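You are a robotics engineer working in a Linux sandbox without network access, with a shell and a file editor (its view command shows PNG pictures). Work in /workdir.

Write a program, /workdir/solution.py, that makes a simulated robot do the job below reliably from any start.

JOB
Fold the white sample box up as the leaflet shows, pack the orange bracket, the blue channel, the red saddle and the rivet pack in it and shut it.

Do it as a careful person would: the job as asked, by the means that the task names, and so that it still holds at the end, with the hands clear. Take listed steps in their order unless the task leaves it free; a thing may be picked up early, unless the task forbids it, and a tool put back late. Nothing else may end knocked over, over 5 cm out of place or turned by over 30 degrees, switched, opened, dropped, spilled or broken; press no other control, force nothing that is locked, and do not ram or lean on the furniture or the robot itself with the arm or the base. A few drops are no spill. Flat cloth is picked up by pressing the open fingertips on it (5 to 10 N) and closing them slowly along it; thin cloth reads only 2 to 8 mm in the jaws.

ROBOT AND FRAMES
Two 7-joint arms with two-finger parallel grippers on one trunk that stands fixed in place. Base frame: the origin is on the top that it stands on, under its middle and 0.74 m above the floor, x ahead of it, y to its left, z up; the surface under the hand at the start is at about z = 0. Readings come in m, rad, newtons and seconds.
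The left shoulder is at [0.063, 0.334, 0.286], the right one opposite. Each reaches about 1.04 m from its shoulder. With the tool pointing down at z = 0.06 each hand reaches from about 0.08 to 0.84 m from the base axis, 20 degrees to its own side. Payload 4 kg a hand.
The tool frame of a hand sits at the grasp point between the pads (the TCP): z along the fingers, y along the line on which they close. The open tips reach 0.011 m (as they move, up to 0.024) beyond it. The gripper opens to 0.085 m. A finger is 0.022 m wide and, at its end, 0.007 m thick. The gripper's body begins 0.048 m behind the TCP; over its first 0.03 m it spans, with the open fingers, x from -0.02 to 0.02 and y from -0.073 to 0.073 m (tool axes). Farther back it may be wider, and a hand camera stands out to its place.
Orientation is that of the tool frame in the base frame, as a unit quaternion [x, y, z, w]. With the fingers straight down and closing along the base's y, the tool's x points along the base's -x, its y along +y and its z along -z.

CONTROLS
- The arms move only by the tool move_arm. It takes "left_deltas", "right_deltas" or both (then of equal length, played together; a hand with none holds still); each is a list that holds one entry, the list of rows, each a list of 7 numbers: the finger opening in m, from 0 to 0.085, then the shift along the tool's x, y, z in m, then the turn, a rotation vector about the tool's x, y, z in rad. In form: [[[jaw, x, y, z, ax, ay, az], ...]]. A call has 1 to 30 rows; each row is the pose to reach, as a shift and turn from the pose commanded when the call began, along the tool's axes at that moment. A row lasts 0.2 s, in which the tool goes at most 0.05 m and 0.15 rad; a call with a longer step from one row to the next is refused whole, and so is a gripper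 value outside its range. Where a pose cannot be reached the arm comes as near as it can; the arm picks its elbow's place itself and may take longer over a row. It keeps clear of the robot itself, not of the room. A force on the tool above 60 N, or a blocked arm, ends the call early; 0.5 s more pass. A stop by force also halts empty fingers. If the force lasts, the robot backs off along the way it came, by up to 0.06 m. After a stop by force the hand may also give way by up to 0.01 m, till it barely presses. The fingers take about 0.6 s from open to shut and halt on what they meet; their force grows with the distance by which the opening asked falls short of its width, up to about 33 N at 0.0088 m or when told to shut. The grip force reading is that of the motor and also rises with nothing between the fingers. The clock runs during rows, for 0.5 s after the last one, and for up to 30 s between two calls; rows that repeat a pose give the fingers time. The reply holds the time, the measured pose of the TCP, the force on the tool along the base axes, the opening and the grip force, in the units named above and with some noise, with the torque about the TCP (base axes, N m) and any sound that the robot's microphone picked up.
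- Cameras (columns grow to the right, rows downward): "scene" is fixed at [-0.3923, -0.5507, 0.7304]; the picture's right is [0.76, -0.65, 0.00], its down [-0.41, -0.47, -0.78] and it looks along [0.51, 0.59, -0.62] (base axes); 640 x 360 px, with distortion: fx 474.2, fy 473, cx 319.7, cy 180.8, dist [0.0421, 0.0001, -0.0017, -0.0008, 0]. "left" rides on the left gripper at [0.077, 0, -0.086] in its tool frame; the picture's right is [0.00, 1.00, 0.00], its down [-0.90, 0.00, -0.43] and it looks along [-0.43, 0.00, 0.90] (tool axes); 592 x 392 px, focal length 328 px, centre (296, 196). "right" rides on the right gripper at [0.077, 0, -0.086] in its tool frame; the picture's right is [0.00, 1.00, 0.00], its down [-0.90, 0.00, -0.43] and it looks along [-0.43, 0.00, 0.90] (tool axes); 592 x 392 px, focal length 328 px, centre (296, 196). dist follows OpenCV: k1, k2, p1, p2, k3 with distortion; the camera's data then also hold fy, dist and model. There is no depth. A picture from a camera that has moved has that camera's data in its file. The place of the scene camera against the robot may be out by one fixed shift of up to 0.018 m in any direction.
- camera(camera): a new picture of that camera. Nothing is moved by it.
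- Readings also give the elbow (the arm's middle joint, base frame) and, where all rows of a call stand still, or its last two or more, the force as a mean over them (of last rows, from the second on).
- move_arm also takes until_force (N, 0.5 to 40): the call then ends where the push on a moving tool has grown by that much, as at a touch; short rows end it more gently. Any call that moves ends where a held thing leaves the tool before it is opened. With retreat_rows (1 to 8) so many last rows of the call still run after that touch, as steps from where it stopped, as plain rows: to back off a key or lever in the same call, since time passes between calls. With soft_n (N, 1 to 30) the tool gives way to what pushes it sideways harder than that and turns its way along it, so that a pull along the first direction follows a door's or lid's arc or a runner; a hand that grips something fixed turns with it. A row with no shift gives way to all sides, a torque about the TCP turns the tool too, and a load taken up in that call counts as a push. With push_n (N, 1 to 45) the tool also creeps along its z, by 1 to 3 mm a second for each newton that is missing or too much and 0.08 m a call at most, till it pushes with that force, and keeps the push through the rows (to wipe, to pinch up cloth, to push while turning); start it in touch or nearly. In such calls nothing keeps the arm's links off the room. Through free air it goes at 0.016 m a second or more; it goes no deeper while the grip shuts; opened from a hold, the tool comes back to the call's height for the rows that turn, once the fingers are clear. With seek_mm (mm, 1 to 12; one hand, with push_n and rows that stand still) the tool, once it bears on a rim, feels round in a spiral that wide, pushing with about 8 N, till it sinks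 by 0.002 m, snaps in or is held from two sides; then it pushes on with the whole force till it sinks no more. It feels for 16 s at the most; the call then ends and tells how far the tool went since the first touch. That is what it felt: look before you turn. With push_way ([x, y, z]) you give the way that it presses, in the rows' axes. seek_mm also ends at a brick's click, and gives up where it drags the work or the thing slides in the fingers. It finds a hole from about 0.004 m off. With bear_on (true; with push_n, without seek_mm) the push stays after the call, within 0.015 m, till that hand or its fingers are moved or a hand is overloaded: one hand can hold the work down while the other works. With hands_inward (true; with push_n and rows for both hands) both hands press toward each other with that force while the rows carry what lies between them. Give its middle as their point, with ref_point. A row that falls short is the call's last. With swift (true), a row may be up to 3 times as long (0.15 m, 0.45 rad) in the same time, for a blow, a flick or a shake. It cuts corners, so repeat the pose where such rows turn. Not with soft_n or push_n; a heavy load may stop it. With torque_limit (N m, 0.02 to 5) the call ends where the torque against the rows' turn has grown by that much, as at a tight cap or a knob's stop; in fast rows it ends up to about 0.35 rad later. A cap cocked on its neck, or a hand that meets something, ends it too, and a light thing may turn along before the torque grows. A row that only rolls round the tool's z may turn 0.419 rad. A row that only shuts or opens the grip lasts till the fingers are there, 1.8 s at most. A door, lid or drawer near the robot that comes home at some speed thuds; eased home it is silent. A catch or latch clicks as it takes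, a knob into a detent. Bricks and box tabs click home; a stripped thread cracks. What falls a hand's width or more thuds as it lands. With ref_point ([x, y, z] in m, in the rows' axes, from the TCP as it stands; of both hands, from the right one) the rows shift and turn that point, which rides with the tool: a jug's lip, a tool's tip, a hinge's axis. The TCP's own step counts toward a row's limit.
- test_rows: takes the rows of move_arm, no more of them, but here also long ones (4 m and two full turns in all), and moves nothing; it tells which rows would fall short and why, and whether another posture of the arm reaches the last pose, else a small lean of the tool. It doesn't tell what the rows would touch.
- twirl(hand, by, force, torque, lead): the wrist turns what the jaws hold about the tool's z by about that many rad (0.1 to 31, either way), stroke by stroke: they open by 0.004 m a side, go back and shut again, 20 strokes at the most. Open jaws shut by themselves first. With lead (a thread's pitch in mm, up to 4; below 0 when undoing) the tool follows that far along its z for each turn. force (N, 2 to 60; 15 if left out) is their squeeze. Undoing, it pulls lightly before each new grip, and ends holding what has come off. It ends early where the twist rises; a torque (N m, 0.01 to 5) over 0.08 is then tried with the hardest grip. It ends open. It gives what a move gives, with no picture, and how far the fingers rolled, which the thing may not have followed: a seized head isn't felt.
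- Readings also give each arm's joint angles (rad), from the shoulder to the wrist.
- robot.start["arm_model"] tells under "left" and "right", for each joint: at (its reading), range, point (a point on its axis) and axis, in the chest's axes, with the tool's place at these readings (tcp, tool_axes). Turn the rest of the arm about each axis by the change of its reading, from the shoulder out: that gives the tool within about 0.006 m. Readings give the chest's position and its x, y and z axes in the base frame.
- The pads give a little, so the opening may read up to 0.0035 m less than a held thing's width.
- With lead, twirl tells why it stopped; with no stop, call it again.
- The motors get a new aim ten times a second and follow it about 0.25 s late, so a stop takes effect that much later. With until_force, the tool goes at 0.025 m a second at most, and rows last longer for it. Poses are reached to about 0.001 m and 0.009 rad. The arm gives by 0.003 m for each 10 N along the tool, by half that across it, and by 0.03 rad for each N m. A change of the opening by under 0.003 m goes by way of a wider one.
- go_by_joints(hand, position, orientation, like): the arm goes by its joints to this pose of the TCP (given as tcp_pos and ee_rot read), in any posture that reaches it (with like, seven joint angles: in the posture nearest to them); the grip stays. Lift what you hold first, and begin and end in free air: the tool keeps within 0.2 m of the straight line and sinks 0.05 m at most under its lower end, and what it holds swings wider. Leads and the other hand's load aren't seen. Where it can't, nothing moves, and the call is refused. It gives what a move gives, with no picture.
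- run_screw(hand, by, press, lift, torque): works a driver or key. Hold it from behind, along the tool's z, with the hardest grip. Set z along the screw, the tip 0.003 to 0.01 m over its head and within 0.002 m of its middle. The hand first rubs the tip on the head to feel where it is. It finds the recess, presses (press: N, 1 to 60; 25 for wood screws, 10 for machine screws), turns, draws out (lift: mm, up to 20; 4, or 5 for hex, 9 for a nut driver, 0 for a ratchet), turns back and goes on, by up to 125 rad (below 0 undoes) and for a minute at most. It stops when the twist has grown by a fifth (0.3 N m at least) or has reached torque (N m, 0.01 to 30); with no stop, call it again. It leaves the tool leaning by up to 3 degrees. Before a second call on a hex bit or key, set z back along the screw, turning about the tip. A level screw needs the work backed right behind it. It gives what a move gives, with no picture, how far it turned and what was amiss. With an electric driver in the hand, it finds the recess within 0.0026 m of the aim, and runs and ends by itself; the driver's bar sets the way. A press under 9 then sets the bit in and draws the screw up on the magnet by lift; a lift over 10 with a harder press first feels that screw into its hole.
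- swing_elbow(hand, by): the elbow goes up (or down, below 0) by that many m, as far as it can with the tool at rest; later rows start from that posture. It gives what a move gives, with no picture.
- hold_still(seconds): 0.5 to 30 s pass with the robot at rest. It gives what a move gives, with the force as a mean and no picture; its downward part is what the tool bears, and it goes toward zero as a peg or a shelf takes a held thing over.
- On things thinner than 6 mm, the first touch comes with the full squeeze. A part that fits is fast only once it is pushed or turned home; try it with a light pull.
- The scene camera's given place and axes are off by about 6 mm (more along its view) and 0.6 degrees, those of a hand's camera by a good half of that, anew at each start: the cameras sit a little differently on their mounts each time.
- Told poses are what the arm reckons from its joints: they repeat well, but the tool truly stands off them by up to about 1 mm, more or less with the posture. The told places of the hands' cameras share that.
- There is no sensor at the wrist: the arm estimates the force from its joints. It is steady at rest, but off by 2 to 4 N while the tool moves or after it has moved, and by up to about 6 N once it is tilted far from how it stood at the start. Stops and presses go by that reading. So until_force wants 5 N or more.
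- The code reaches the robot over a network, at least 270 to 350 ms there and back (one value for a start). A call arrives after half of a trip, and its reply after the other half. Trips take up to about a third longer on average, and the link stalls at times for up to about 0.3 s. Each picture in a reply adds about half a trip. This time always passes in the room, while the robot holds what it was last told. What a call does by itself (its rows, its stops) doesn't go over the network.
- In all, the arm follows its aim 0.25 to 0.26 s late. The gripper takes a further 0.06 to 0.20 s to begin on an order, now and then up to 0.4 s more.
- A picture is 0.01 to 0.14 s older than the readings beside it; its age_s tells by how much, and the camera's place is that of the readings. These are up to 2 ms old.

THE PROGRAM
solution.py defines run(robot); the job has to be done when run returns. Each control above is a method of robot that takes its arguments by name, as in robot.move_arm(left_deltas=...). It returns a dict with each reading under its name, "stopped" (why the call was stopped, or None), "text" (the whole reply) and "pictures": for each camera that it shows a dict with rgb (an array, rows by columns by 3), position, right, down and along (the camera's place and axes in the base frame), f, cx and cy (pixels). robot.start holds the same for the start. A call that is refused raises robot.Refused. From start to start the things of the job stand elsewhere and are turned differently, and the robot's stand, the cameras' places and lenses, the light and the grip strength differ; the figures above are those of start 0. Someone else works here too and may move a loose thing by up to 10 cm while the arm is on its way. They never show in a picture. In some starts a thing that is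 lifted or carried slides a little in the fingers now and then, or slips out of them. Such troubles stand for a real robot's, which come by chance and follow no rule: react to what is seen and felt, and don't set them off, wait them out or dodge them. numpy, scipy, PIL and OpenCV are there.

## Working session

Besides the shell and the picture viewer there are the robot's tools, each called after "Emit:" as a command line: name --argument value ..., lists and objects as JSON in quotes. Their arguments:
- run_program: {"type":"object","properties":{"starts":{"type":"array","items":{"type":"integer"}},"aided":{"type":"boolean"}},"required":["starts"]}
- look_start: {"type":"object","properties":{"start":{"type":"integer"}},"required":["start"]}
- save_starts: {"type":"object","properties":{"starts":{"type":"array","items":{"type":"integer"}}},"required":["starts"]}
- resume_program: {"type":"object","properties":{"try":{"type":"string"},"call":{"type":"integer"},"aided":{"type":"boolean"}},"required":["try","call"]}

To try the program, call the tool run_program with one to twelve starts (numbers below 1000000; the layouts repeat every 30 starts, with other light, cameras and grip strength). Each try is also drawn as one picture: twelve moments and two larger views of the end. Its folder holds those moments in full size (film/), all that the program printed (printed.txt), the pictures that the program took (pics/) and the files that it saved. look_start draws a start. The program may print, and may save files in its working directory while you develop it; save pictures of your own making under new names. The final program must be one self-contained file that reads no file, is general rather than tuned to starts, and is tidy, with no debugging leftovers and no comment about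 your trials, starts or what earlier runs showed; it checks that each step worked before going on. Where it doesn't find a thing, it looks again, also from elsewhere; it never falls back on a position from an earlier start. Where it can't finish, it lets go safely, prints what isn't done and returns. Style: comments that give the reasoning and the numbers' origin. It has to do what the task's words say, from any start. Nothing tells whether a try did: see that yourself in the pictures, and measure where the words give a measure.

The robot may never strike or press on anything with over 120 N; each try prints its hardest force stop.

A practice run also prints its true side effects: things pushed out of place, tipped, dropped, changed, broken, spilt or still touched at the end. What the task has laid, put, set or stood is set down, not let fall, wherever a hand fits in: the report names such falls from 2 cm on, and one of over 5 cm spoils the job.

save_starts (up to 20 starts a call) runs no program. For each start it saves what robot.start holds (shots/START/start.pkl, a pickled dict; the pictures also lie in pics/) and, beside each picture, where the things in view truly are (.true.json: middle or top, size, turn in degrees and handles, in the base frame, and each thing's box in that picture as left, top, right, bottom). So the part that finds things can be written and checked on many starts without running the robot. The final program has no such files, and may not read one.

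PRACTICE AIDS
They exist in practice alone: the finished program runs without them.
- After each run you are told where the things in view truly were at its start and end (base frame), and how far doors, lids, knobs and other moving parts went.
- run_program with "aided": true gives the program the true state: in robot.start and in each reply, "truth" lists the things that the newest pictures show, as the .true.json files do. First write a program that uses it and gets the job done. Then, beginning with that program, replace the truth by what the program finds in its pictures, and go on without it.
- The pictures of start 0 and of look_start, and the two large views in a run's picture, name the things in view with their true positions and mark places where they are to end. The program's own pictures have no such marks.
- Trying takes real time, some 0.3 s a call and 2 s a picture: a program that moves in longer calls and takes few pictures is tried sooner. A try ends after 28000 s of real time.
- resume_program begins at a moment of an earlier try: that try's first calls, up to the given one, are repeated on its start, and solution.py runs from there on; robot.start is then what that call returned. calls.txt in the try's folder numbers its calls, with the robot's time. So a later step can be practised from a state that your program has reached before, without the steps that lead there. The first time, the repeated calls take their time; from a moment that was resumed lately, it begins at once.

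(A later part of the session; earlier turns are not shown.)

View /workdir/v/m0.png

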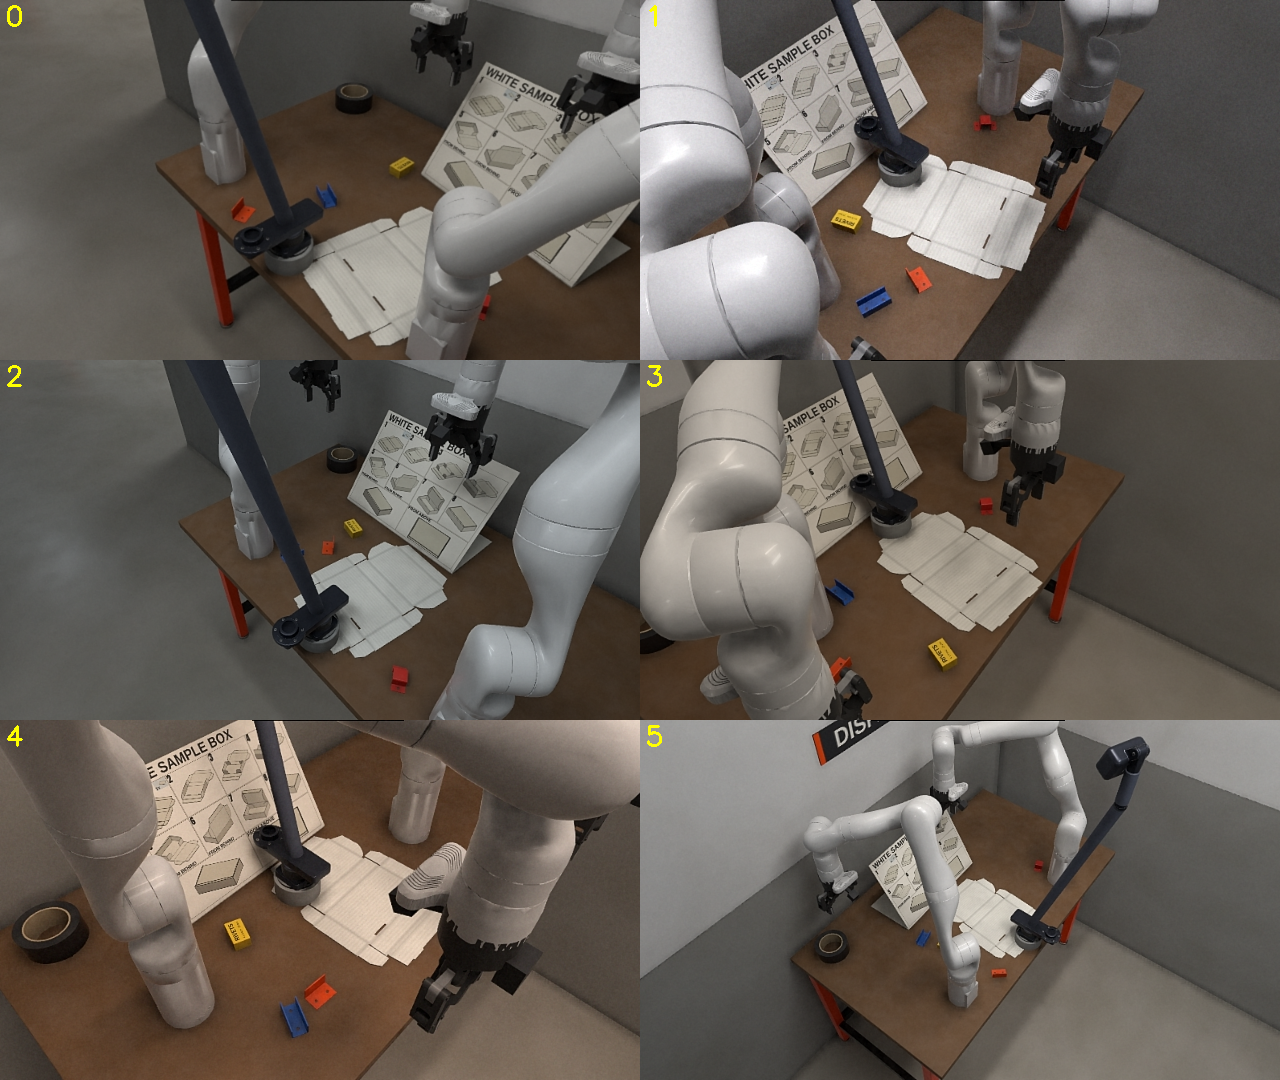

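View /workdir/v/m2.png

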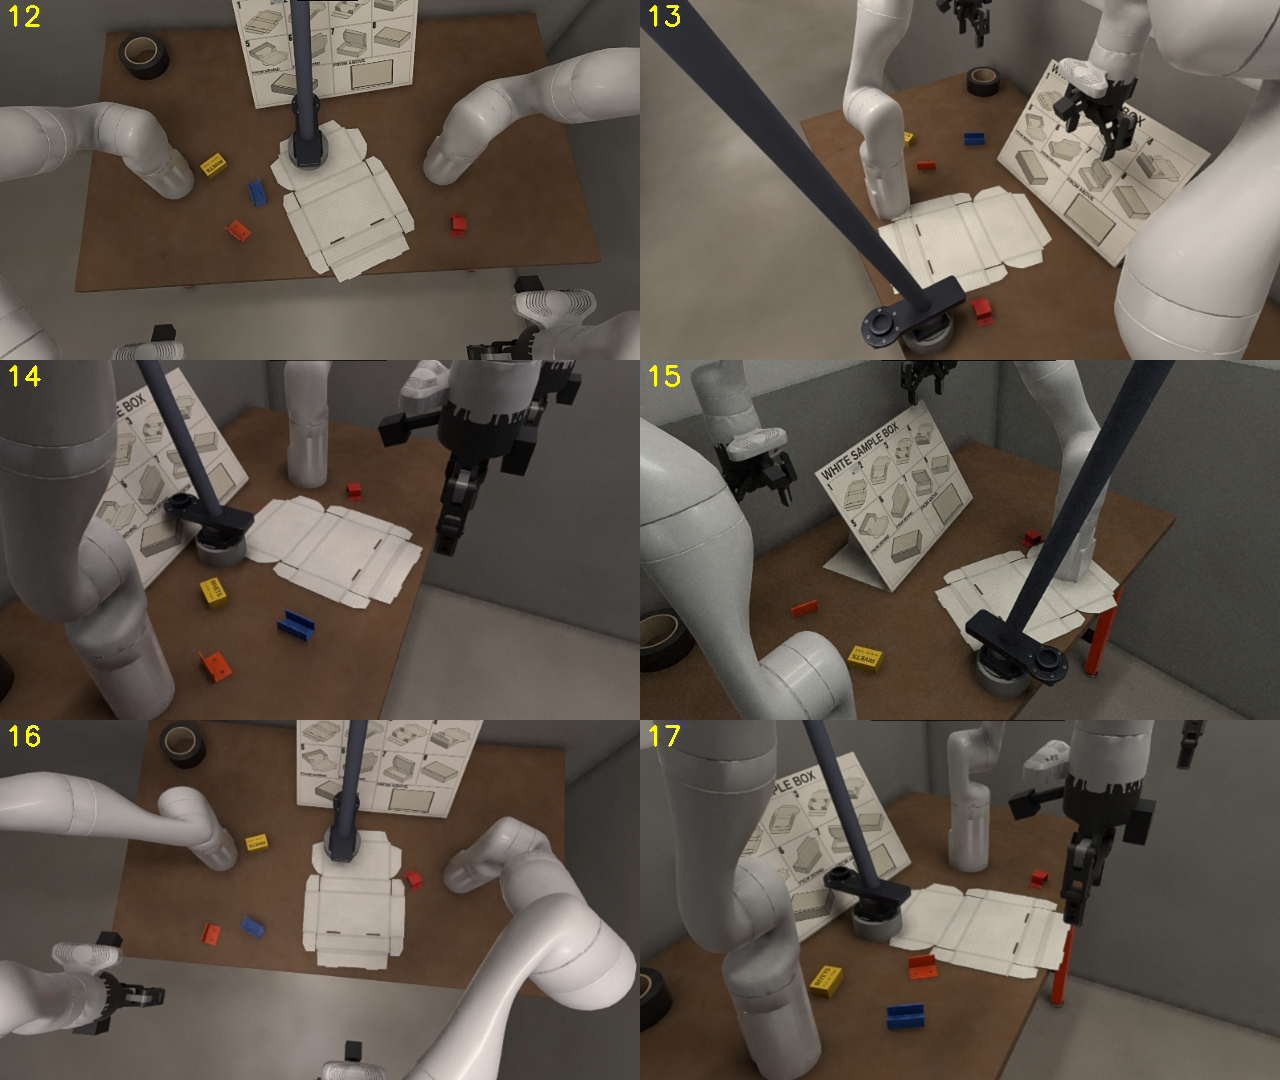

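View /workdir/v/m1.png

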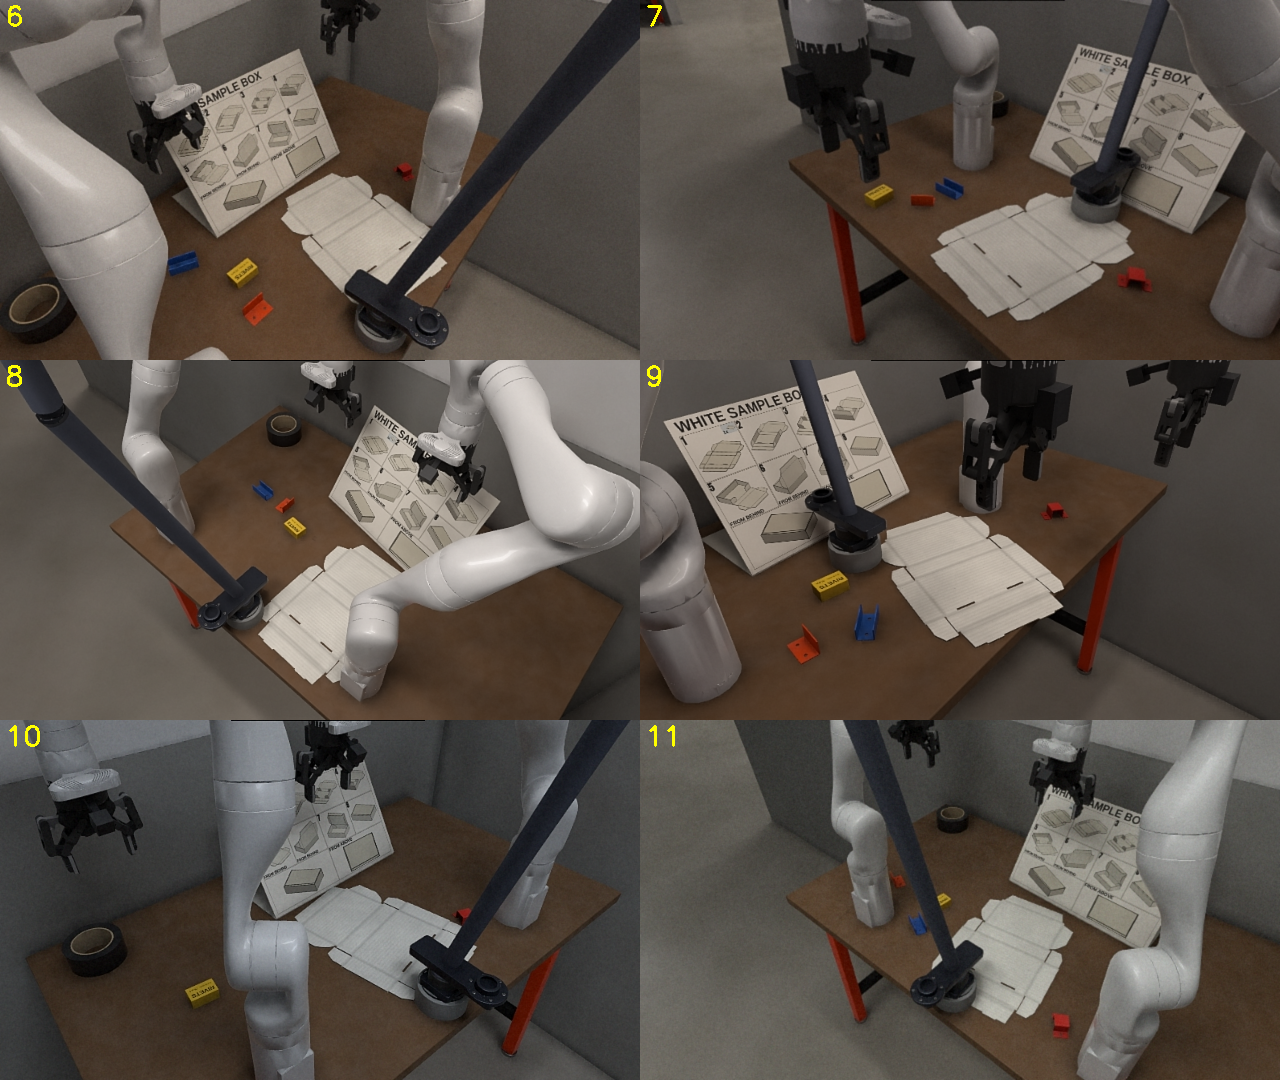

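View /workdir/v/m3.png

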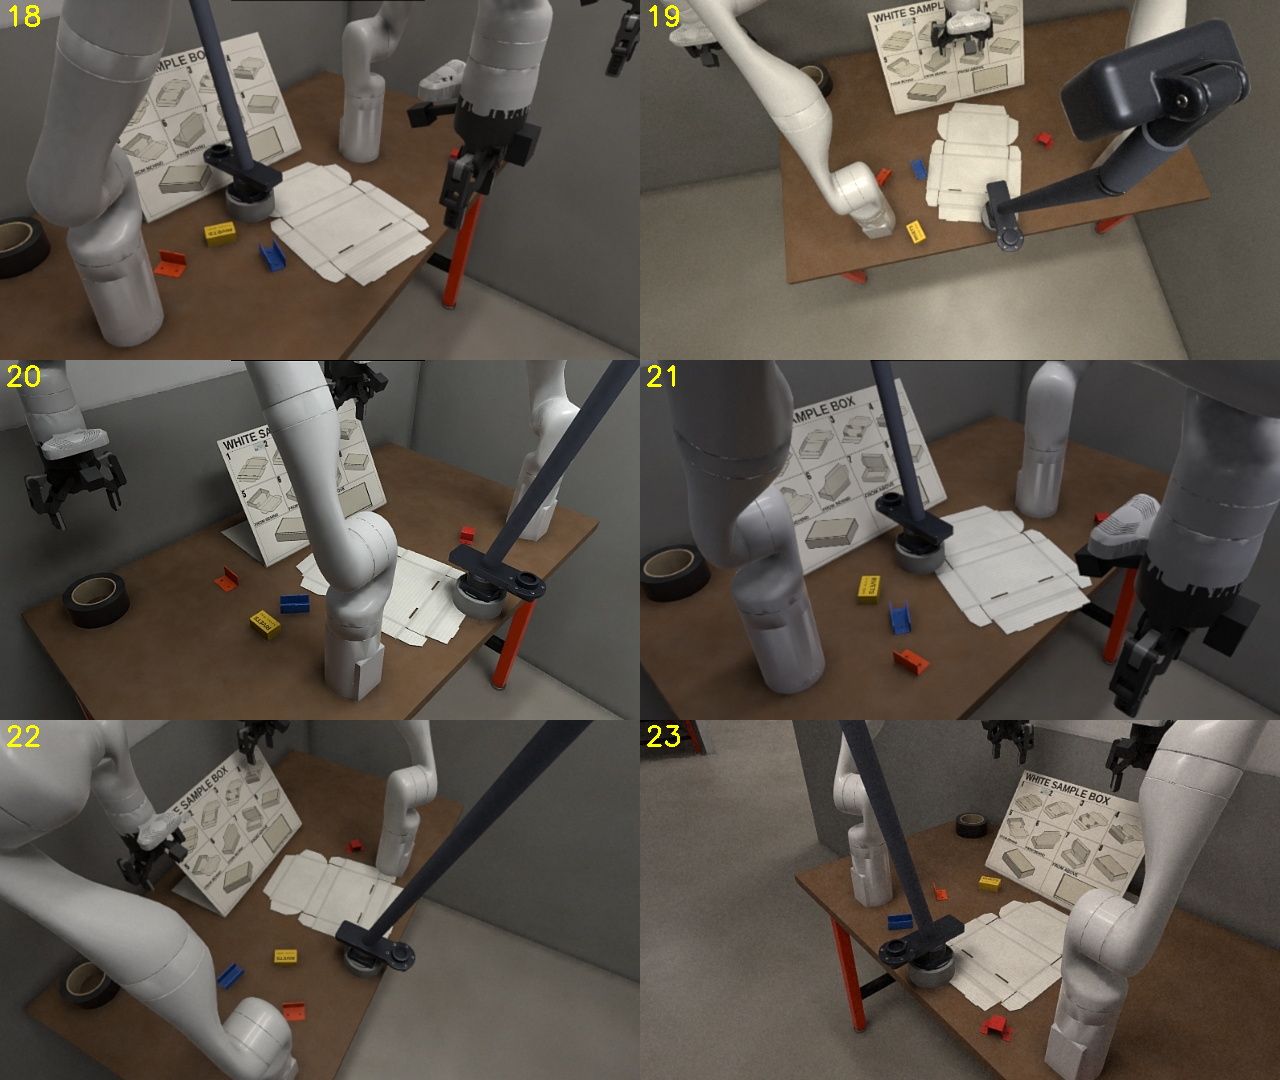

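View /workdir/v/m4.png

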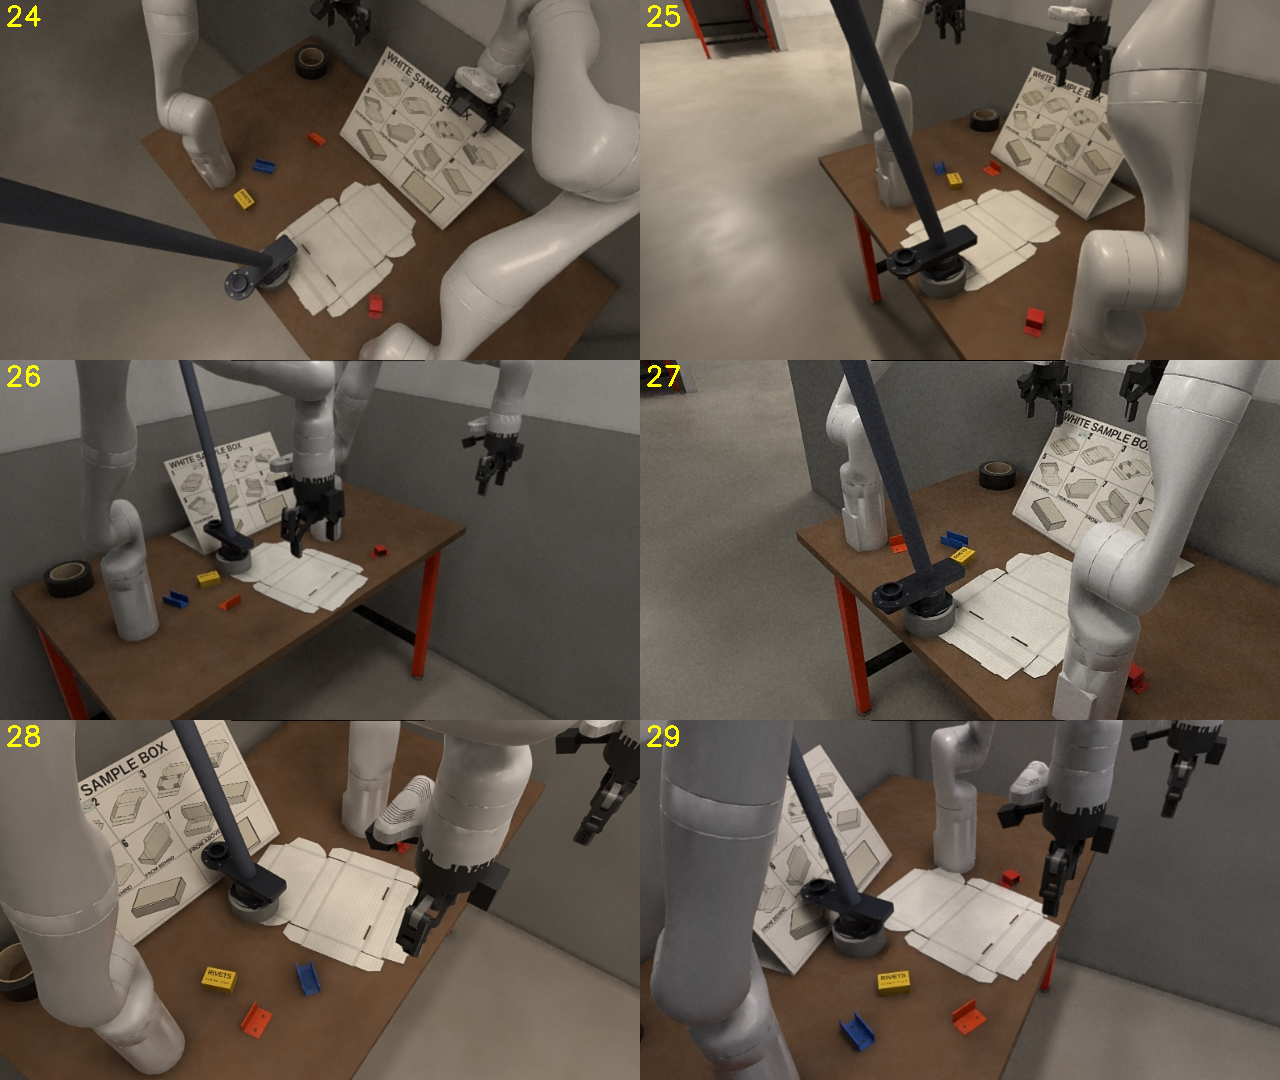

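```bash
cd /workdir && cat > /tmp/a.py <<'E'
import json,glob,pickle
for s in range(30):
    d=pickle.load(open(f'shots/{s}/start.pkl','rb'))
    p=d['pictures']
    print(s,d['left_tcp_pos'],d['right_tcp_pos'],d['left_joint angles'],d['right_joint angles'],d['arm_model']['left']['point'][0],d['arm_model']['right']['point'][0],p['scene']['position'],p['scene']['f'],p['left']['f'],p['left']['rgb'].shape)
E
python3 /tmp/a.py; python3 -c "
import pkgutil,sys
print(sys.version)
print([m.name for m in pkgutil.iter_modules() if 'site-packages' in str(m.module_finder) or 'dist-packages' in str(m.module_finder)])"; which gcc g++ cc
```

```text
0 [0.4587, 0.0314, 0.2506] [0.4385, -0.3214, 0.2654] [0.623, 0.494, -0.026, 1.389, 0.014, 1.258, 2.491] [-0.883, 0.747, -1.611, 1.73, 0.75, 1.482, 2.316] [0.06, 0.33, -0.1283] [0.06, -0.33, -0.1283] [-0.3923 -0.5507  0.7304] 474.2 327.7 (392, 592, 3)
1 [0.3759, 0.0016, 0.2664] [0.3647, -0.4873, 0.3392] [0.752, 0.387, -0.072, 1.508, 0.028, 1.248, 2.313] [-0.016, 0.075, 0.511, 1.686, -0.038, 1.391, -2.609] [0.06, 0.33, -0.1283] [0.06, -0.33, -0.1283] [ 0.5258 -0.5051  0.8794] 474.2 327.7 (392, 592, 3)
2 [0.391, 0.4301, 0.2968] [0.3759, -0.0213, 0.3181] [0.183, 0.112, 0.543, 1.789, -0.061, 1.258, -2.766] [0.733, 0.325, -0.054, 1.431, 0.019, 1.389, 2.353] [0.06, 0.33, -0.1283] [0.06, -0.33, -0.1283] [-0.2965 -0.3465  0.7731] 365.3 327.7 (392, 592, 3)
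3 [0.3754, -0.0256, 0.2725] [0.4086, -0.5499, 0.2815] [0.627, 0.45, -0.335, 1.417, 0.148, 1.299, 2.169] [-0.161, 0.29, 0.539, 1.634, -0.154, 1.26, -2.414] [0.06, 0.33, -0.1283] [0.06, -0.33, -0.1283] [ 0.6436 -0.634   0.8408] 474.2 327.7 (392, 592, 3)
4 [0.4191, 0.1888, 0.2853] [0.4275, -0.1689, 0.279] [-0.087, 0.262, -0.585, 1.674, 0.152, 1.25, 2.611] [-0.18, 0.354, -0.808, 1.639, 0.267, 1.262, 2.463] [0.06, 0.33, -0.1283] [0.06, -0.33, -0.1283] [ 0.5088 -0.455   0.7379] 455.5 327.7 (392, 592, 3)
5 [0.5083, 0.4, 0.2383] [0.4518, -0.0858, 0.2934] [0.415, 0.497, 0.878, 1.597, -0.4, 1.239, -2.606] [0.234, 0.426, -0.492, 1.415, 0.201, 1.351, 2.41] [0.06, 0.33, -0.1283] [0.06, -0.33, -0.1283] [-0.372   0.9149  1.4742] 474.2 327.7 (392, 592, 3)
6 [0.4571, 0.0499, 0.2391] [0.4194, -0.4534, 0.2816] [0.394, 0.503, -0.344, 1.45, 0.175, 1.22, 2.382] [0.243, 0.229, 0.719, 1.735, -0.159, 1.237, -2.627] [0.06, 0.33, -0.1283] [0.06, -0.33, -0.1283] [-0.1501  0.3676  0.7667] 419.1 327.7 (392, 592, 3)
7 [0.5424, -0.0316, 0.3296] [0.3853, -0.3837, 0.3335] [0.66, 0.768, 0.059, 0.641, -0.042, 1.733, 2.519] [1.857, -0.705, 1.206, 1.749, 0.656, 1.662, 2.461] [0.06, 0.33, -0.1283] [0.06, -0.33, -0.1283] [0.7583 0.4228 0.6194] 474.2 327.7 (392, 592, 3)
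8 [0.451, 0.0897, 0.291] [0.3803, -0.2586, 0.3413] [0.22, 0.422, -0.501, 1.429, 0.204, 1.34, 2.412] [2.136, -0.532, 1.316, 1.733, 0.518, 1.559, 2.278] [0.06, 0.33, -0.1283] [0.06, -0.33, -0.1283] [-0.2984 -0.5111  1.0966] 474.2 327.7 (392, 592, 3)
9 [0.4532, 0.3016, 0.2596] [0.3742, -0.0375, 0.31] [-0.716, 0.487, -1.162, 1.7, 0.469, 1.265, 2.59] [0.639, 0.302, -0.15, 1.492, 0.047, 1.351, 2.351] [0.06, 0.33, -0.1283] [0.06, -0.33, -0.1283] [ 0.6214 -0.4448  0.5684] 474.2 327.7 (392, 592, 3)
10 [0.4251, 0.4181, 0.2918] [0.375, -0.0286, 0.2964] [0.703, 0.33, 1.258, 1.733, -0.323, 1.318, -2.52] [0.693, 0.323, -0.094, 1.504, 0.031, 1.314, 2.351] [0.06, 0.33, -0.1283] [0.06, -0.33, -0.1283] [-0.3165  0.5461  0.7188] 474.2 327.7 (392, 592, 3)
11 [0.4053, 0.4781, 0.2825] [0.3766, 0.0081, 0.3106] [0.051, 0.201, 0.562, 1.742, -0.112, 1.23, -2.602] [0.826, 0.375, 0.016, 1.379, -0.007, 1.388, 2.33] [0.06, 0.33, -0.1283] [0.06, -0.33, -0.1283] [-0.3754 -0.3362  0.7701] 399.0 327.7 (392, 592, 3)
12 [0.4667, 0.2791, 0.3235] [0.499, -0.216, 0.2509] [-0.614, 0.44, -1.117, 1.499, 0.396, 1.447, 2.628] [-0.311, 0.545, -0.899, 1.532, 0.436, 1.276, 2.496] [0.06, 0.33, -0.1283] [0.06, -0.33, -0.1283] [0.4079 0.0082 0.9986] 425.1 327.7 (392, 592, 3)
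13 [0.4235, 0.5657, 0.2573] [0.3728, 0.0535, 0.2921] [-0.243, 0.356, 0.464, 1.616, -0.162, 1.21, -2.398] [0.902, 0.457, 0.03, 1.311, -0.014, 1.372, 2.271] [0.06, 0.33, -0.1283] [0.06, -0.33, -0.1283] [-0.102  -0.2991  0.7577] 389.1 327.7 (392, 592, 3)
14 [0.5072, 0.1954, 0.2651] [0.4393, -0.1361, 0.3221] [-0.243, 0.559, -0.885, 1.452, 0.436, 1.335, 2.473] [-0.026, 0.365, -0.721, 1.457, 0.241, 1.41, 2.443] [0.06, 0.33, -0.1283] [0.06, -0.33, -0.1283] [ 0.4362 -0.5611  0.6478] 437.6 327.7 (392, 592, 3)
15 [0.4337, 0.1522, 0.2542] [0.5302, -0.3744, 0.2848] [-0.058, 0.384, -0.695, 1.656, 0.26, 1.196, 2.443] [0.503, 0.527, 0.99, 1.436, -0.442, 1.408, -2.649] [0.06, 0.33, -0.1283] [0.06, -0.33, -0.1283] [-0.2694  0.4349  0.7396] 463.8 327.7 (392, 592, 3)
16 [0.5426, 0.0361, 0.3147] [0.4125, -0.3546, 0.3359] [0.412, 0.66, -0.305, 0.923, 0.185, 1.581, 2.485] [1.995, -0.665, 1.319, 1.681, 0.644, 1.637, 2.452] [0.06, 0.33, -0.1283] [0.06, -0.33, -0.1283] [ 0.3423 -0.0079  1.0422] 389.2 327.7 (392, 592, 3)
17 [0.4956, 0.3352, 0.329] [0.4312, -0.1595, 0.2977] [0.726, 0.449, 1.157, 1.454, -0.41, 1.501, -2.721] [-0.129, 0.347, -0.77, 1.573, 0.246, 1.323, 2.47] [0.06, 0.33, -0.1283] [0.06, -0.33, -0.1283] [ 0.4988 -0.6256  0.5994] 474.2 327.7 (392, 592, 3)
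18 [0.5216, 0.4258, 0.3171] [0.4573, -0.0479, 0.262] [0.34, 0.476, 0.899, 1.356, -0.368, 1.48, -2.606] [0.45, 0.476, -0.262, 1.4, 0.124, 1.281, 2.423] [0.06, 0.33, -0.1283] [0.06, -0.33, -0.1283] [ 0.5791 -0.5511  0.6374] 474.2 327.7 (392, 592, 3)
19 [0.4707, 0.5875, 0.2476] [0.3749, 0.0293, 0.2741] [-0.283, 0.48, 0.436, 1.457, -0.204, 1.25, -2.402] [0.834, 0.431, -0.023, 1.412, 0.01, 1.299, 2.283] [0.06, 0.33, -0.1283] [0.06, -0.33, -0.1283] [-0.2683  0.172   1.0701] 392.4 327.7 (392, 592, 3)
20 [0.4906, 0.5459, 0.2454] [0.3755, 0.0154, 0.3011] [-0.033, 0.515, 0.695, 1.48, -0.335, 1.271, -2.377] [0.874, 0.389, 0.07, 1.388, -0.026, 1.365, 2.339] [0.06, 0.33, -0.1283] [0.06, -0.33, -0.1283] [-0.2901  0.7487  0.6999] 474.2 327.7 (392, 592, 3)
21 [0.5101, 0.2696, 0.3107] [0.5189, -0.1617, 0.2414] [-0.506, 0.569, -1.108, 1.389, 0.504, 1.484, 2.564] [-0.106, 0.599, -0.778, 1.426, 0.424, 1.288, 2.44] [0.06, 0.33, -0.1283] [0.06, -0.33, -0.1283] [ 0.5812 -0.518   0.6297] 474.2 327.7 (392, 592, 3)
22 [0.4421, 0.1268, 0.2376] [0.4871, -0.3208, 0.2534] [0.068, 0.428, -0.602, 1.632, 0.258, 1.162, 2.41] [-0.707, 0.602, -1.187, 1.607, 0.572, 1.326, 2.58] [0.06, 0.33, -0.1283] [0.06, -0.33, -0.1283] [-0.0844  0.3983  0.8506] 362.7 327.7 (392, 592, 3)
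23 [0.4776, 0.2599, 0.3125] [0.439, -0.1367, 0.3338] [-0.51, 0.457, -1.038, 1.485, 0.394, 1.422, 2.599] [-0.021, 0.354, -0.712, 1.428, 0.23, 1.443, 2.454] [0.06, 0.33, -0.1283] [0.06, -0.33, -0.1283] [-0.3744 -0.5212  0.6402] 414.7 327.7 (392, 592, 3)
24 [0.4736, 0.2666, 0.3246] [0.5366, -0.0851, 0.2832] [-0.506, 0.414, -0.983, 1.471, 0.344, 1.438, 2.66] [0.213, 0.618, -0.508, 1.147, 0.288, 1.443, 2.466] [0.06, 0.33, -0.1283] [0.06, -0.33, -0.1283] [-0.058  -0.2216  0.9589] 359.7 327.7 (392, 592, 3)
25 [0.4351, 0.6377, 0.322] [0.3748, 0.0358, 0.3398] [-0.335, 0.452, 0.585, 1.285, -0.246, 1.475, -2.243] [0.902, 0.41, 0.073, 1.23, -0.03, 1.501, 2.307] [0.06, 0.33, -0.1283] [0.06, -0.33, -0.1283] [-0.2915 -0.5031  0.6311] 381.1 327.7 (392, 592, 3)
26 [0.5262, 0.4547, 0.2736] [0.4466, -0.1102, 0.3041] [0.161, 0.487, 0.682, 1.419, -0.309, 1.342, -2.608] [0.129, 0.393, -0.571, 1.443, 0.211, 1.368, 2.433] [0.06, 0.33, -0.1283] [0.06, -0.33, -0.1283] [ 1.004  -0.6635  0.7677] 474.2 327.7 (392, 592, 3)
27 [0.5098, 0.1874, 0.2546] [0.44, -0.1348, 0.3409] [-0.155, 0.538, -0.747, 1.459, 0.372, 1.29, 2.517] [-0.003, 0.353, -0.695, 1.403, 0.223, 1.464, 2.457] [0.06, 0.33, -0.1283] [0.06, -0.33, -0.1283] [-0.3874 -0.5705  0.6213] 474.2 327.7 (392, 592, 3)
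28 [0.4755, 0.2626, 0.3132] [0.3725, -0.0527, 0.3403] [-0.527, 0.457, -1.054, 1.491, 0.4, 1.426, 2.599] [0.609, 0.262, -0.154, 1.449, 0.04, 1.433, 2.381] [0.06, 0.33, -0.1283] [0.06, -0.33, -0.1283] [ 0.4504 -0.3793  0.8208] 474.2 327.7 (392, 592, 3)
29 [0.4903, 0.3505, 0.2546] [0.3761, -0.0074, 0.2627] [0.698, 0.508, 1.145, 1.646, -0.478, 1.3, -2.609] [0.775, 0.379, -0.028, 1.532, 0.014, 1.23, 2.335] [0.06, 0.33, -0.1283] [0.06, -0.33, -0.1283] [ 0.4696 -0.5534  0.672 ] 474.2 327.7 (392, 592, 3)
3.13.15 (main, Aug  5 2026, 12:25:43) [GCC 15.3.0]
['OpenGL', 'PIL', 'absl', 'etils', 'fsspec', 'glfw', 'importlib_resources', 'mujoco', 'numpy', 'scipy', 'typing_extensions', 'zipp']which: no gcc in (/usr/local/sbin:/usr/local/bin:/usr/sbin:/usr/bin:/sbin:/bin)
which: no g++ in (/usr/local/sbin:/usr/local/bin:/usr/sbin:/usr/bin:/sbin:/bin)
which: no cc in (/usr/local/sbin:/usr/local/bin:/usr/sbin:/usr/bin:/sbin:/bin)
```

```bash
mkdir -p /workdir/dev && cd /workdir && cat > dev/base0.py <<'E'
import numpy as np, cv2, json, pickle
from scipy.spatial.transform import Rotation as Rot, Slerp

def unit(v):
    v=np.asarray(v,float); return v/np.linalg.norm(v)
def frame(z,y):
    z=unit(z); y=np.asarray(y,float); y=unit(y-z*(y@z)); return np.column_stack([np.cross(y,z),y,z])
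DOWN=frame([0,0,-1],[0,1,0])
class Rig:
    def __init__(s,robot):
        s.r=robot; s.last=robot.start
        s.p={h:np.array(robot.start[h+'_tcp_pos'],float) for h in('left','right')}
        s.R={h:Rot.from_quat(robot.start[h+'_ee_rot']).as_matrix() for h in('left','right')}
        s.w={h:min(0.085,max(0,robot.start[h+'_width'])) for h in('left','right')}
    def line(s,a,b,step=0.045,turn=0.14):
        (p0,R0,w0),(p1,R1,w1)=a,b
        rv=Rot.from_matrix(R0.T@R1).as_rotvec()
        n=max(1,int(np.ceil(max(np.linalg.norm(p1-p0)/step,np.linalg.norm(rv)/turn))))
        return [(p0+(p1-p0)*k/n,R0@Rot.from_rotvec(rv*k/n).as_matrix(),w1) for k in range(1,n+1)]
    def rows(s,h,path):
        return [[float(w)]+(s.R[h].T@(p-s.p[h])).tolist()+Rot.from_matrix(s.R[h].T@R).as_rotvec().tolist() for p,R,w in path]
    def play(s,paths,**kw):
        n=max(len(v) for v in paths.values())
        paths={h:v+[v[-1]]*(n-len(v)) for h,v in paths.items()}
        for i in range(0,n,20):
            s.last=s.r.move_arm(**{h+'_deltas':[s.rows(h,v[i:i+20])] for h,v in paths.items()},**kw)
            for h,v in paths.items(): s.p[h],s.R[h],s.w[h]=v[i:i+20][-1]
            if s.last['stopped']: print('STOPPED',s.last['stopped']); break
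        return s.last
    def go(s,h,p,R=None,w=None,**kw):
        R=s.R[h] if R is None else R; w=s.w[h] if w is None else w
        return s.play({h:s.line((s.p[h],s.R[h],s.w[h]),(np.array(p,float),R,w))},**kw)
CAMP=np.array([0.077,0,-0.086]); CAMR=np.column_stack([[0,1,0],[-0.903,0,-0.43],[-0.43,0,0.903]])
def cam_pose(c,along,right):
    along=unit(along); right=unit(np.array(right,float)-along*(along@right))
    R=np.column_stack([right,np.cross(along,right),along])@CAMR.T
    R=Rot.from_matrix(R).as_matrix()
    return np.array(c)-R@CAMP,R
E
cat dev/base0.py > solution.py; cat >> solution.py <<'E'
def run(robot):
    g=Rig(robot)
    print([m for m in dir(robot) if not m.startswith('_')])
    g.go('left',[0.4,0.45,0.35])
    print(g.last['text']); print(g.last.keys(), g.last['pictures'].keys())
    h='right'
    n=unit([-0.81,0,0.59]); up=unit([0.59,0,0.81]); c=np.array([0.518,-0.012,0.133])
    g.go(h,[0.4,-0.085,0.36])
    for v in (0.11,0.02,-0.06):
        for y in (0.105,-0.105):
            p,R=cam_pose(c+up*v+np.array([0,y,0])+n*0.165,-n,[0,1,0])
            g.go(h,p,R)
            r=robot.camera(camera=h)
            print(p,g.last[h+'_tcp_pos'])
    print(r['text'], r.keys())
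    for cx,cy,cz in ((0.24,-0.07,0.42),(0.11,-0.07,0.2),(0.2,-0.07,0.2),(0.33,-0.07,0.2)):
        p,R=cam_pose([cx,cy,cz],[0,0,-1],[0,1,0])
        print(robot.test_rows(right_deltas=[g.rows(h,[(p,R,0.085)])])['text'])
        g.go(h,p,R)
        print(p,g.last['text'])
        r=robot.camera(camera=h)
        if cz>0.4: print(r.get('truth'))
E
```

```text
(no output)
```

Emit:
run_program --starts '[24]' --aided true

```text
start 24: the program ran to its end; ended at 33 s after 26 calls; force stops 0; side effects: none; picture: runs/003_start24/film.png
truly, at the start (base frame, m): white sample box middle [0.153, -0.07, 0.002], turned -92.0 degrees; orange bracket middle [0.356, 0.232, 0.014], turned 97.0 degrees; white sample box inside top [0.155, -0.07, 0.003], turned -92.0 degrees; blue channel middle [0.17, 0.259, 0.012], turned 124.0 degrees; red saddle middle [0.139, -0.24, 0.012], turned 133.0 degrees; rivet pack middle [0.063, 0.207, 0.012], turned -91.0 degrees; leaflet middle [0.518, -0.012, 0.133], turned -90.0 degrees; white sample box lid flap middle [0.374, -0.08, 0.002], turned to 0.0 degrees (shut 90.0, open 0.0); white sample box lid middle [0.305, -0.077, 0.002], turned to -0.0 degrees (shut 90.0, open 0.0); duct tape middle [0.54, 0.47, 0.024], turned -90.0 degrees; white sample box left lid wing middle [0.312, 0.029, 0.002], turned to 0.0 degrees (shut 90.0, open 0.0); white sample box right lid wing middle [0.303, -0.183, 0.002], turned to 0.0 degrees (shut 90.0, open 0.0); white sample box back wall middle [0.232, -0.074, 0.002], turned to -0.0 degrees (shut 90.0, open 0.0); white sample box left back ear middle [0.236, 0.042, 0.002], turned to 0.0 degrees (shut 90.0, open 0.0); white sample box right back ear middle [0.226, -0.189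, 0.002], turned to 0.0 degrees (shut 90.0, open 0.0)
truly, at the end (base frame, m): white sample box middle [0.153, -0.07, 0.002], turned -92.0 degrees; orange bracket middle [0.356, 0.232, 0.014], turned 97.0 degrees; white sample box inside top [0.155, -0.07, 0.003], turned -92.0 degrees; blue channel middle [0.17, 0.259, 0.012], turned 124.0 degrees; red saddle middle [0.139, -0.24, 0.012], turned 133.0 degrees; rivet pack middle [0.063, 0.207, 0.012], turned -91.0 degrees; white sample box lid flap middle [0.374, -0.08, 0.002], turned to 0.0 degrees (shut 90.0, open 0.0); white sample box lid middle [0.305, -0.077, 0.002], turned to -0.0 degrees (shut 90.0, open 0.0); white sample box left lid wing middle [0.312, 0.029, 0.002], turned to 0.0 degrees (shut 90.0, open 0.0); white sample box right lid wing middle [0.303, -0.183, 0.002], turned to 0.0 degrees (shut 90.0, open 0.0); leaflet middle [0.518, -0.012, 0.133], turned -90.0 degrees; white sample box back wall middle [0.232, -0.074, 0.002], turned to -0.0 degrees (shut 90.0, open 0.0); white sample box left back ear middle [0.236, 0.042, 0.002], turned to 0.0 degrees (shut 90.0, open 0.0); white sample box right back ear middle [0.226, -0.189, 0.002], turned to 0.0 degrees (shut 90.0, open 0.0); white sample box left side middle [0.158, 0.046, 0.002], turned to 0.0 degrees (shut 90.0, open 0.0); white sample box right side middle [0.148, -0.186, 0.002], turned to 0.0 degrees (shut 90.0, open 0.0)
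truly, parts that move: white sample box lid flap turns from 90 (shut) to 0 (open) degrees: 0 at the start, 0 to 0 on the way, 0 at the end; white sample box lid turns from 90 (shut) to 0 (open) degrees: -0 at the start, -0 to -0 on the way, -0 at the end; white sample box left lid wing turns from 90 (shut) to 0 (open) degrees: 0 at the start, 0 to 0 on the way, 0 at the end; white sample box right lid wing turns from 90 (shut) to 0 (open) degrees: 0 at the start, 0 to 0 on the way, 0 at the end; white sample box back wall turns from 90 (shut) to 0 (open) degrees: -0 at the start, -0 to -0 on the way, -0 at the end; white sample box left back ear turns from 90 (shut) to 0 (open) degrees: 0 at the start, 0 to 0 on the way, 0 at the end; white sample box right back ear turns from 90 (shut) to 0 (open) degrees: 0 at the start, 0 to 0 on the way, 0 at the end; white sample box right side turns from 90 (shut) to 0 (open) degrees: 0 at the start, 0 to 0 on the way, 0 at the end
0, 0.0]}]
every row is in reach
[ 0.14254597 -0.07        0.08924911] time: 27.3
left_tcp_pos: [0.3997, 0.4505, 0.3494]
left_ee_rot: [0.0, 1.0, 0.0, 0.0]
left_ft_force: [0.4, 1.2, 2.1]
left_moment: [-0.18, -0.01, 0.11]
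left_width: 0.0851
left_grip_force: 0.1
left_joint angles: [-1.323, 0.391, -1.391, 1.569, 0.384, 1.504, 3.061]
left_elbow: [0.0878, 0.482, 0.6769]
right_tcp_pos: [0.1426, -0.0693, 0.0891]
right_ee_rot: [-0.002, 0.975, -0.001, -0.221]
right_ft_force: [-1.1, -0.9, 0.7]
right_moment: [0.21, -0.31, 0.1]
right_width: 0.0851
right_grip_force: 0.2
right_joint angles: [0.321, 0.667, -0.782, 2.173, 0.112, 0.707, 2.012]
right_elbow: [0.3061, -0.2559, 0.619]
right joints allow a turn about the tool's z of: [6.283, -2.443]
chest position: [0.0002, -0.0001, 0.2858]
chest axes: [[1.0, 0.0, 0.0], [0.0, 1.0, 0.0], [0.0, 0.0, 1.0]]
every row is in reach
[ 0.23254597 -0.07        0.08924911] time: 30.3
left_tcp_pos: [0.3997, 0.4505, 0.3493]
left_ee_rot: [0.0, 1.0, 0.0, 0.0]
left_ft_force: [0.6, 0.9, 2.7]
left_moment: [-0.12, 0.06, 0.09]
left_width: 0.0851
left_grip_force: 0.1
left_joint angles: [-1.323, 0.391, -1.391, 1.569, 0.384, 1.504, 3.061]
left_elbow: [0.0878, 0.482, 0.6769]
right_tcp_pos: [0.2324, -0.0687, 0.0897]
right_ee_rot: [-0.001, 0.976, 0.001, -0.219]
right_ft_force: [-0.2, -1.2, 0.3]
right_moment: [-0.03, -0.24, 0.14]
right_width: 0.0851
right_grip_force: 0.0
right_joint angles: [0.216, 0.73, -0.724, 1.972, 0.161, 0.89, 2.154]
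right_elbow: [0.3321, -0.2769, 0.602]
right joints allow a turn about the tool's z of: [6.283, -2.094]
chest position: [0.0002, -0.0001, 0.2858]
chest axes: [[1.0, 0.0, 0.0], [0.0, 1.0, 0.0], [0.0, 0.0, 1.0]]
every row is in reach
[ 0.36254597 -0.07        0.08924911] time: 32.6
left_tcp_pos: [0.3997, 0.4504, 0.3495]
left_ee_rot: [0.0, 1.0, 0.0, 0.0]
left_ft_force: [1.1, 1.1, 2.5]
left_moment: [-0.15, 0.1, 0.1]
left_width: 0.0851
left_grip_force: 0.2
left_joint angles: [-1.323, 0.389, -1.391, 1.569, 0.384, 1.504, 3.061]
left_elbow: [0.087, 0.4821, 0.6769]
right_tcp_pos: [0.3624, -0.0698, 0.0894]
right_ee_rot: [-0.001, 0.975, 0.001, -0.222]
right_ft_force: [-1.2, -0.3, -0.8]
right_moment: [-0.09, -0.23, 0.33]
right_width: 0.0851
right_grip_force: 0.0
right_joint angles: [0.141, 0.876, -0.681, 1.597, 0.236, 1.171, 2.3]
right_elbow: [0.3781, -0.292, 0.558]
right joints allow a turn about the tool's z of: [6.283, -1.571]
chest position: [0.0002, -0.0001, 0.2858]
chest axes: [[1.0, 0.0, 0.0], [0.0, 1.0, 0.0], [0.0, 0.0, 1.0]]
```

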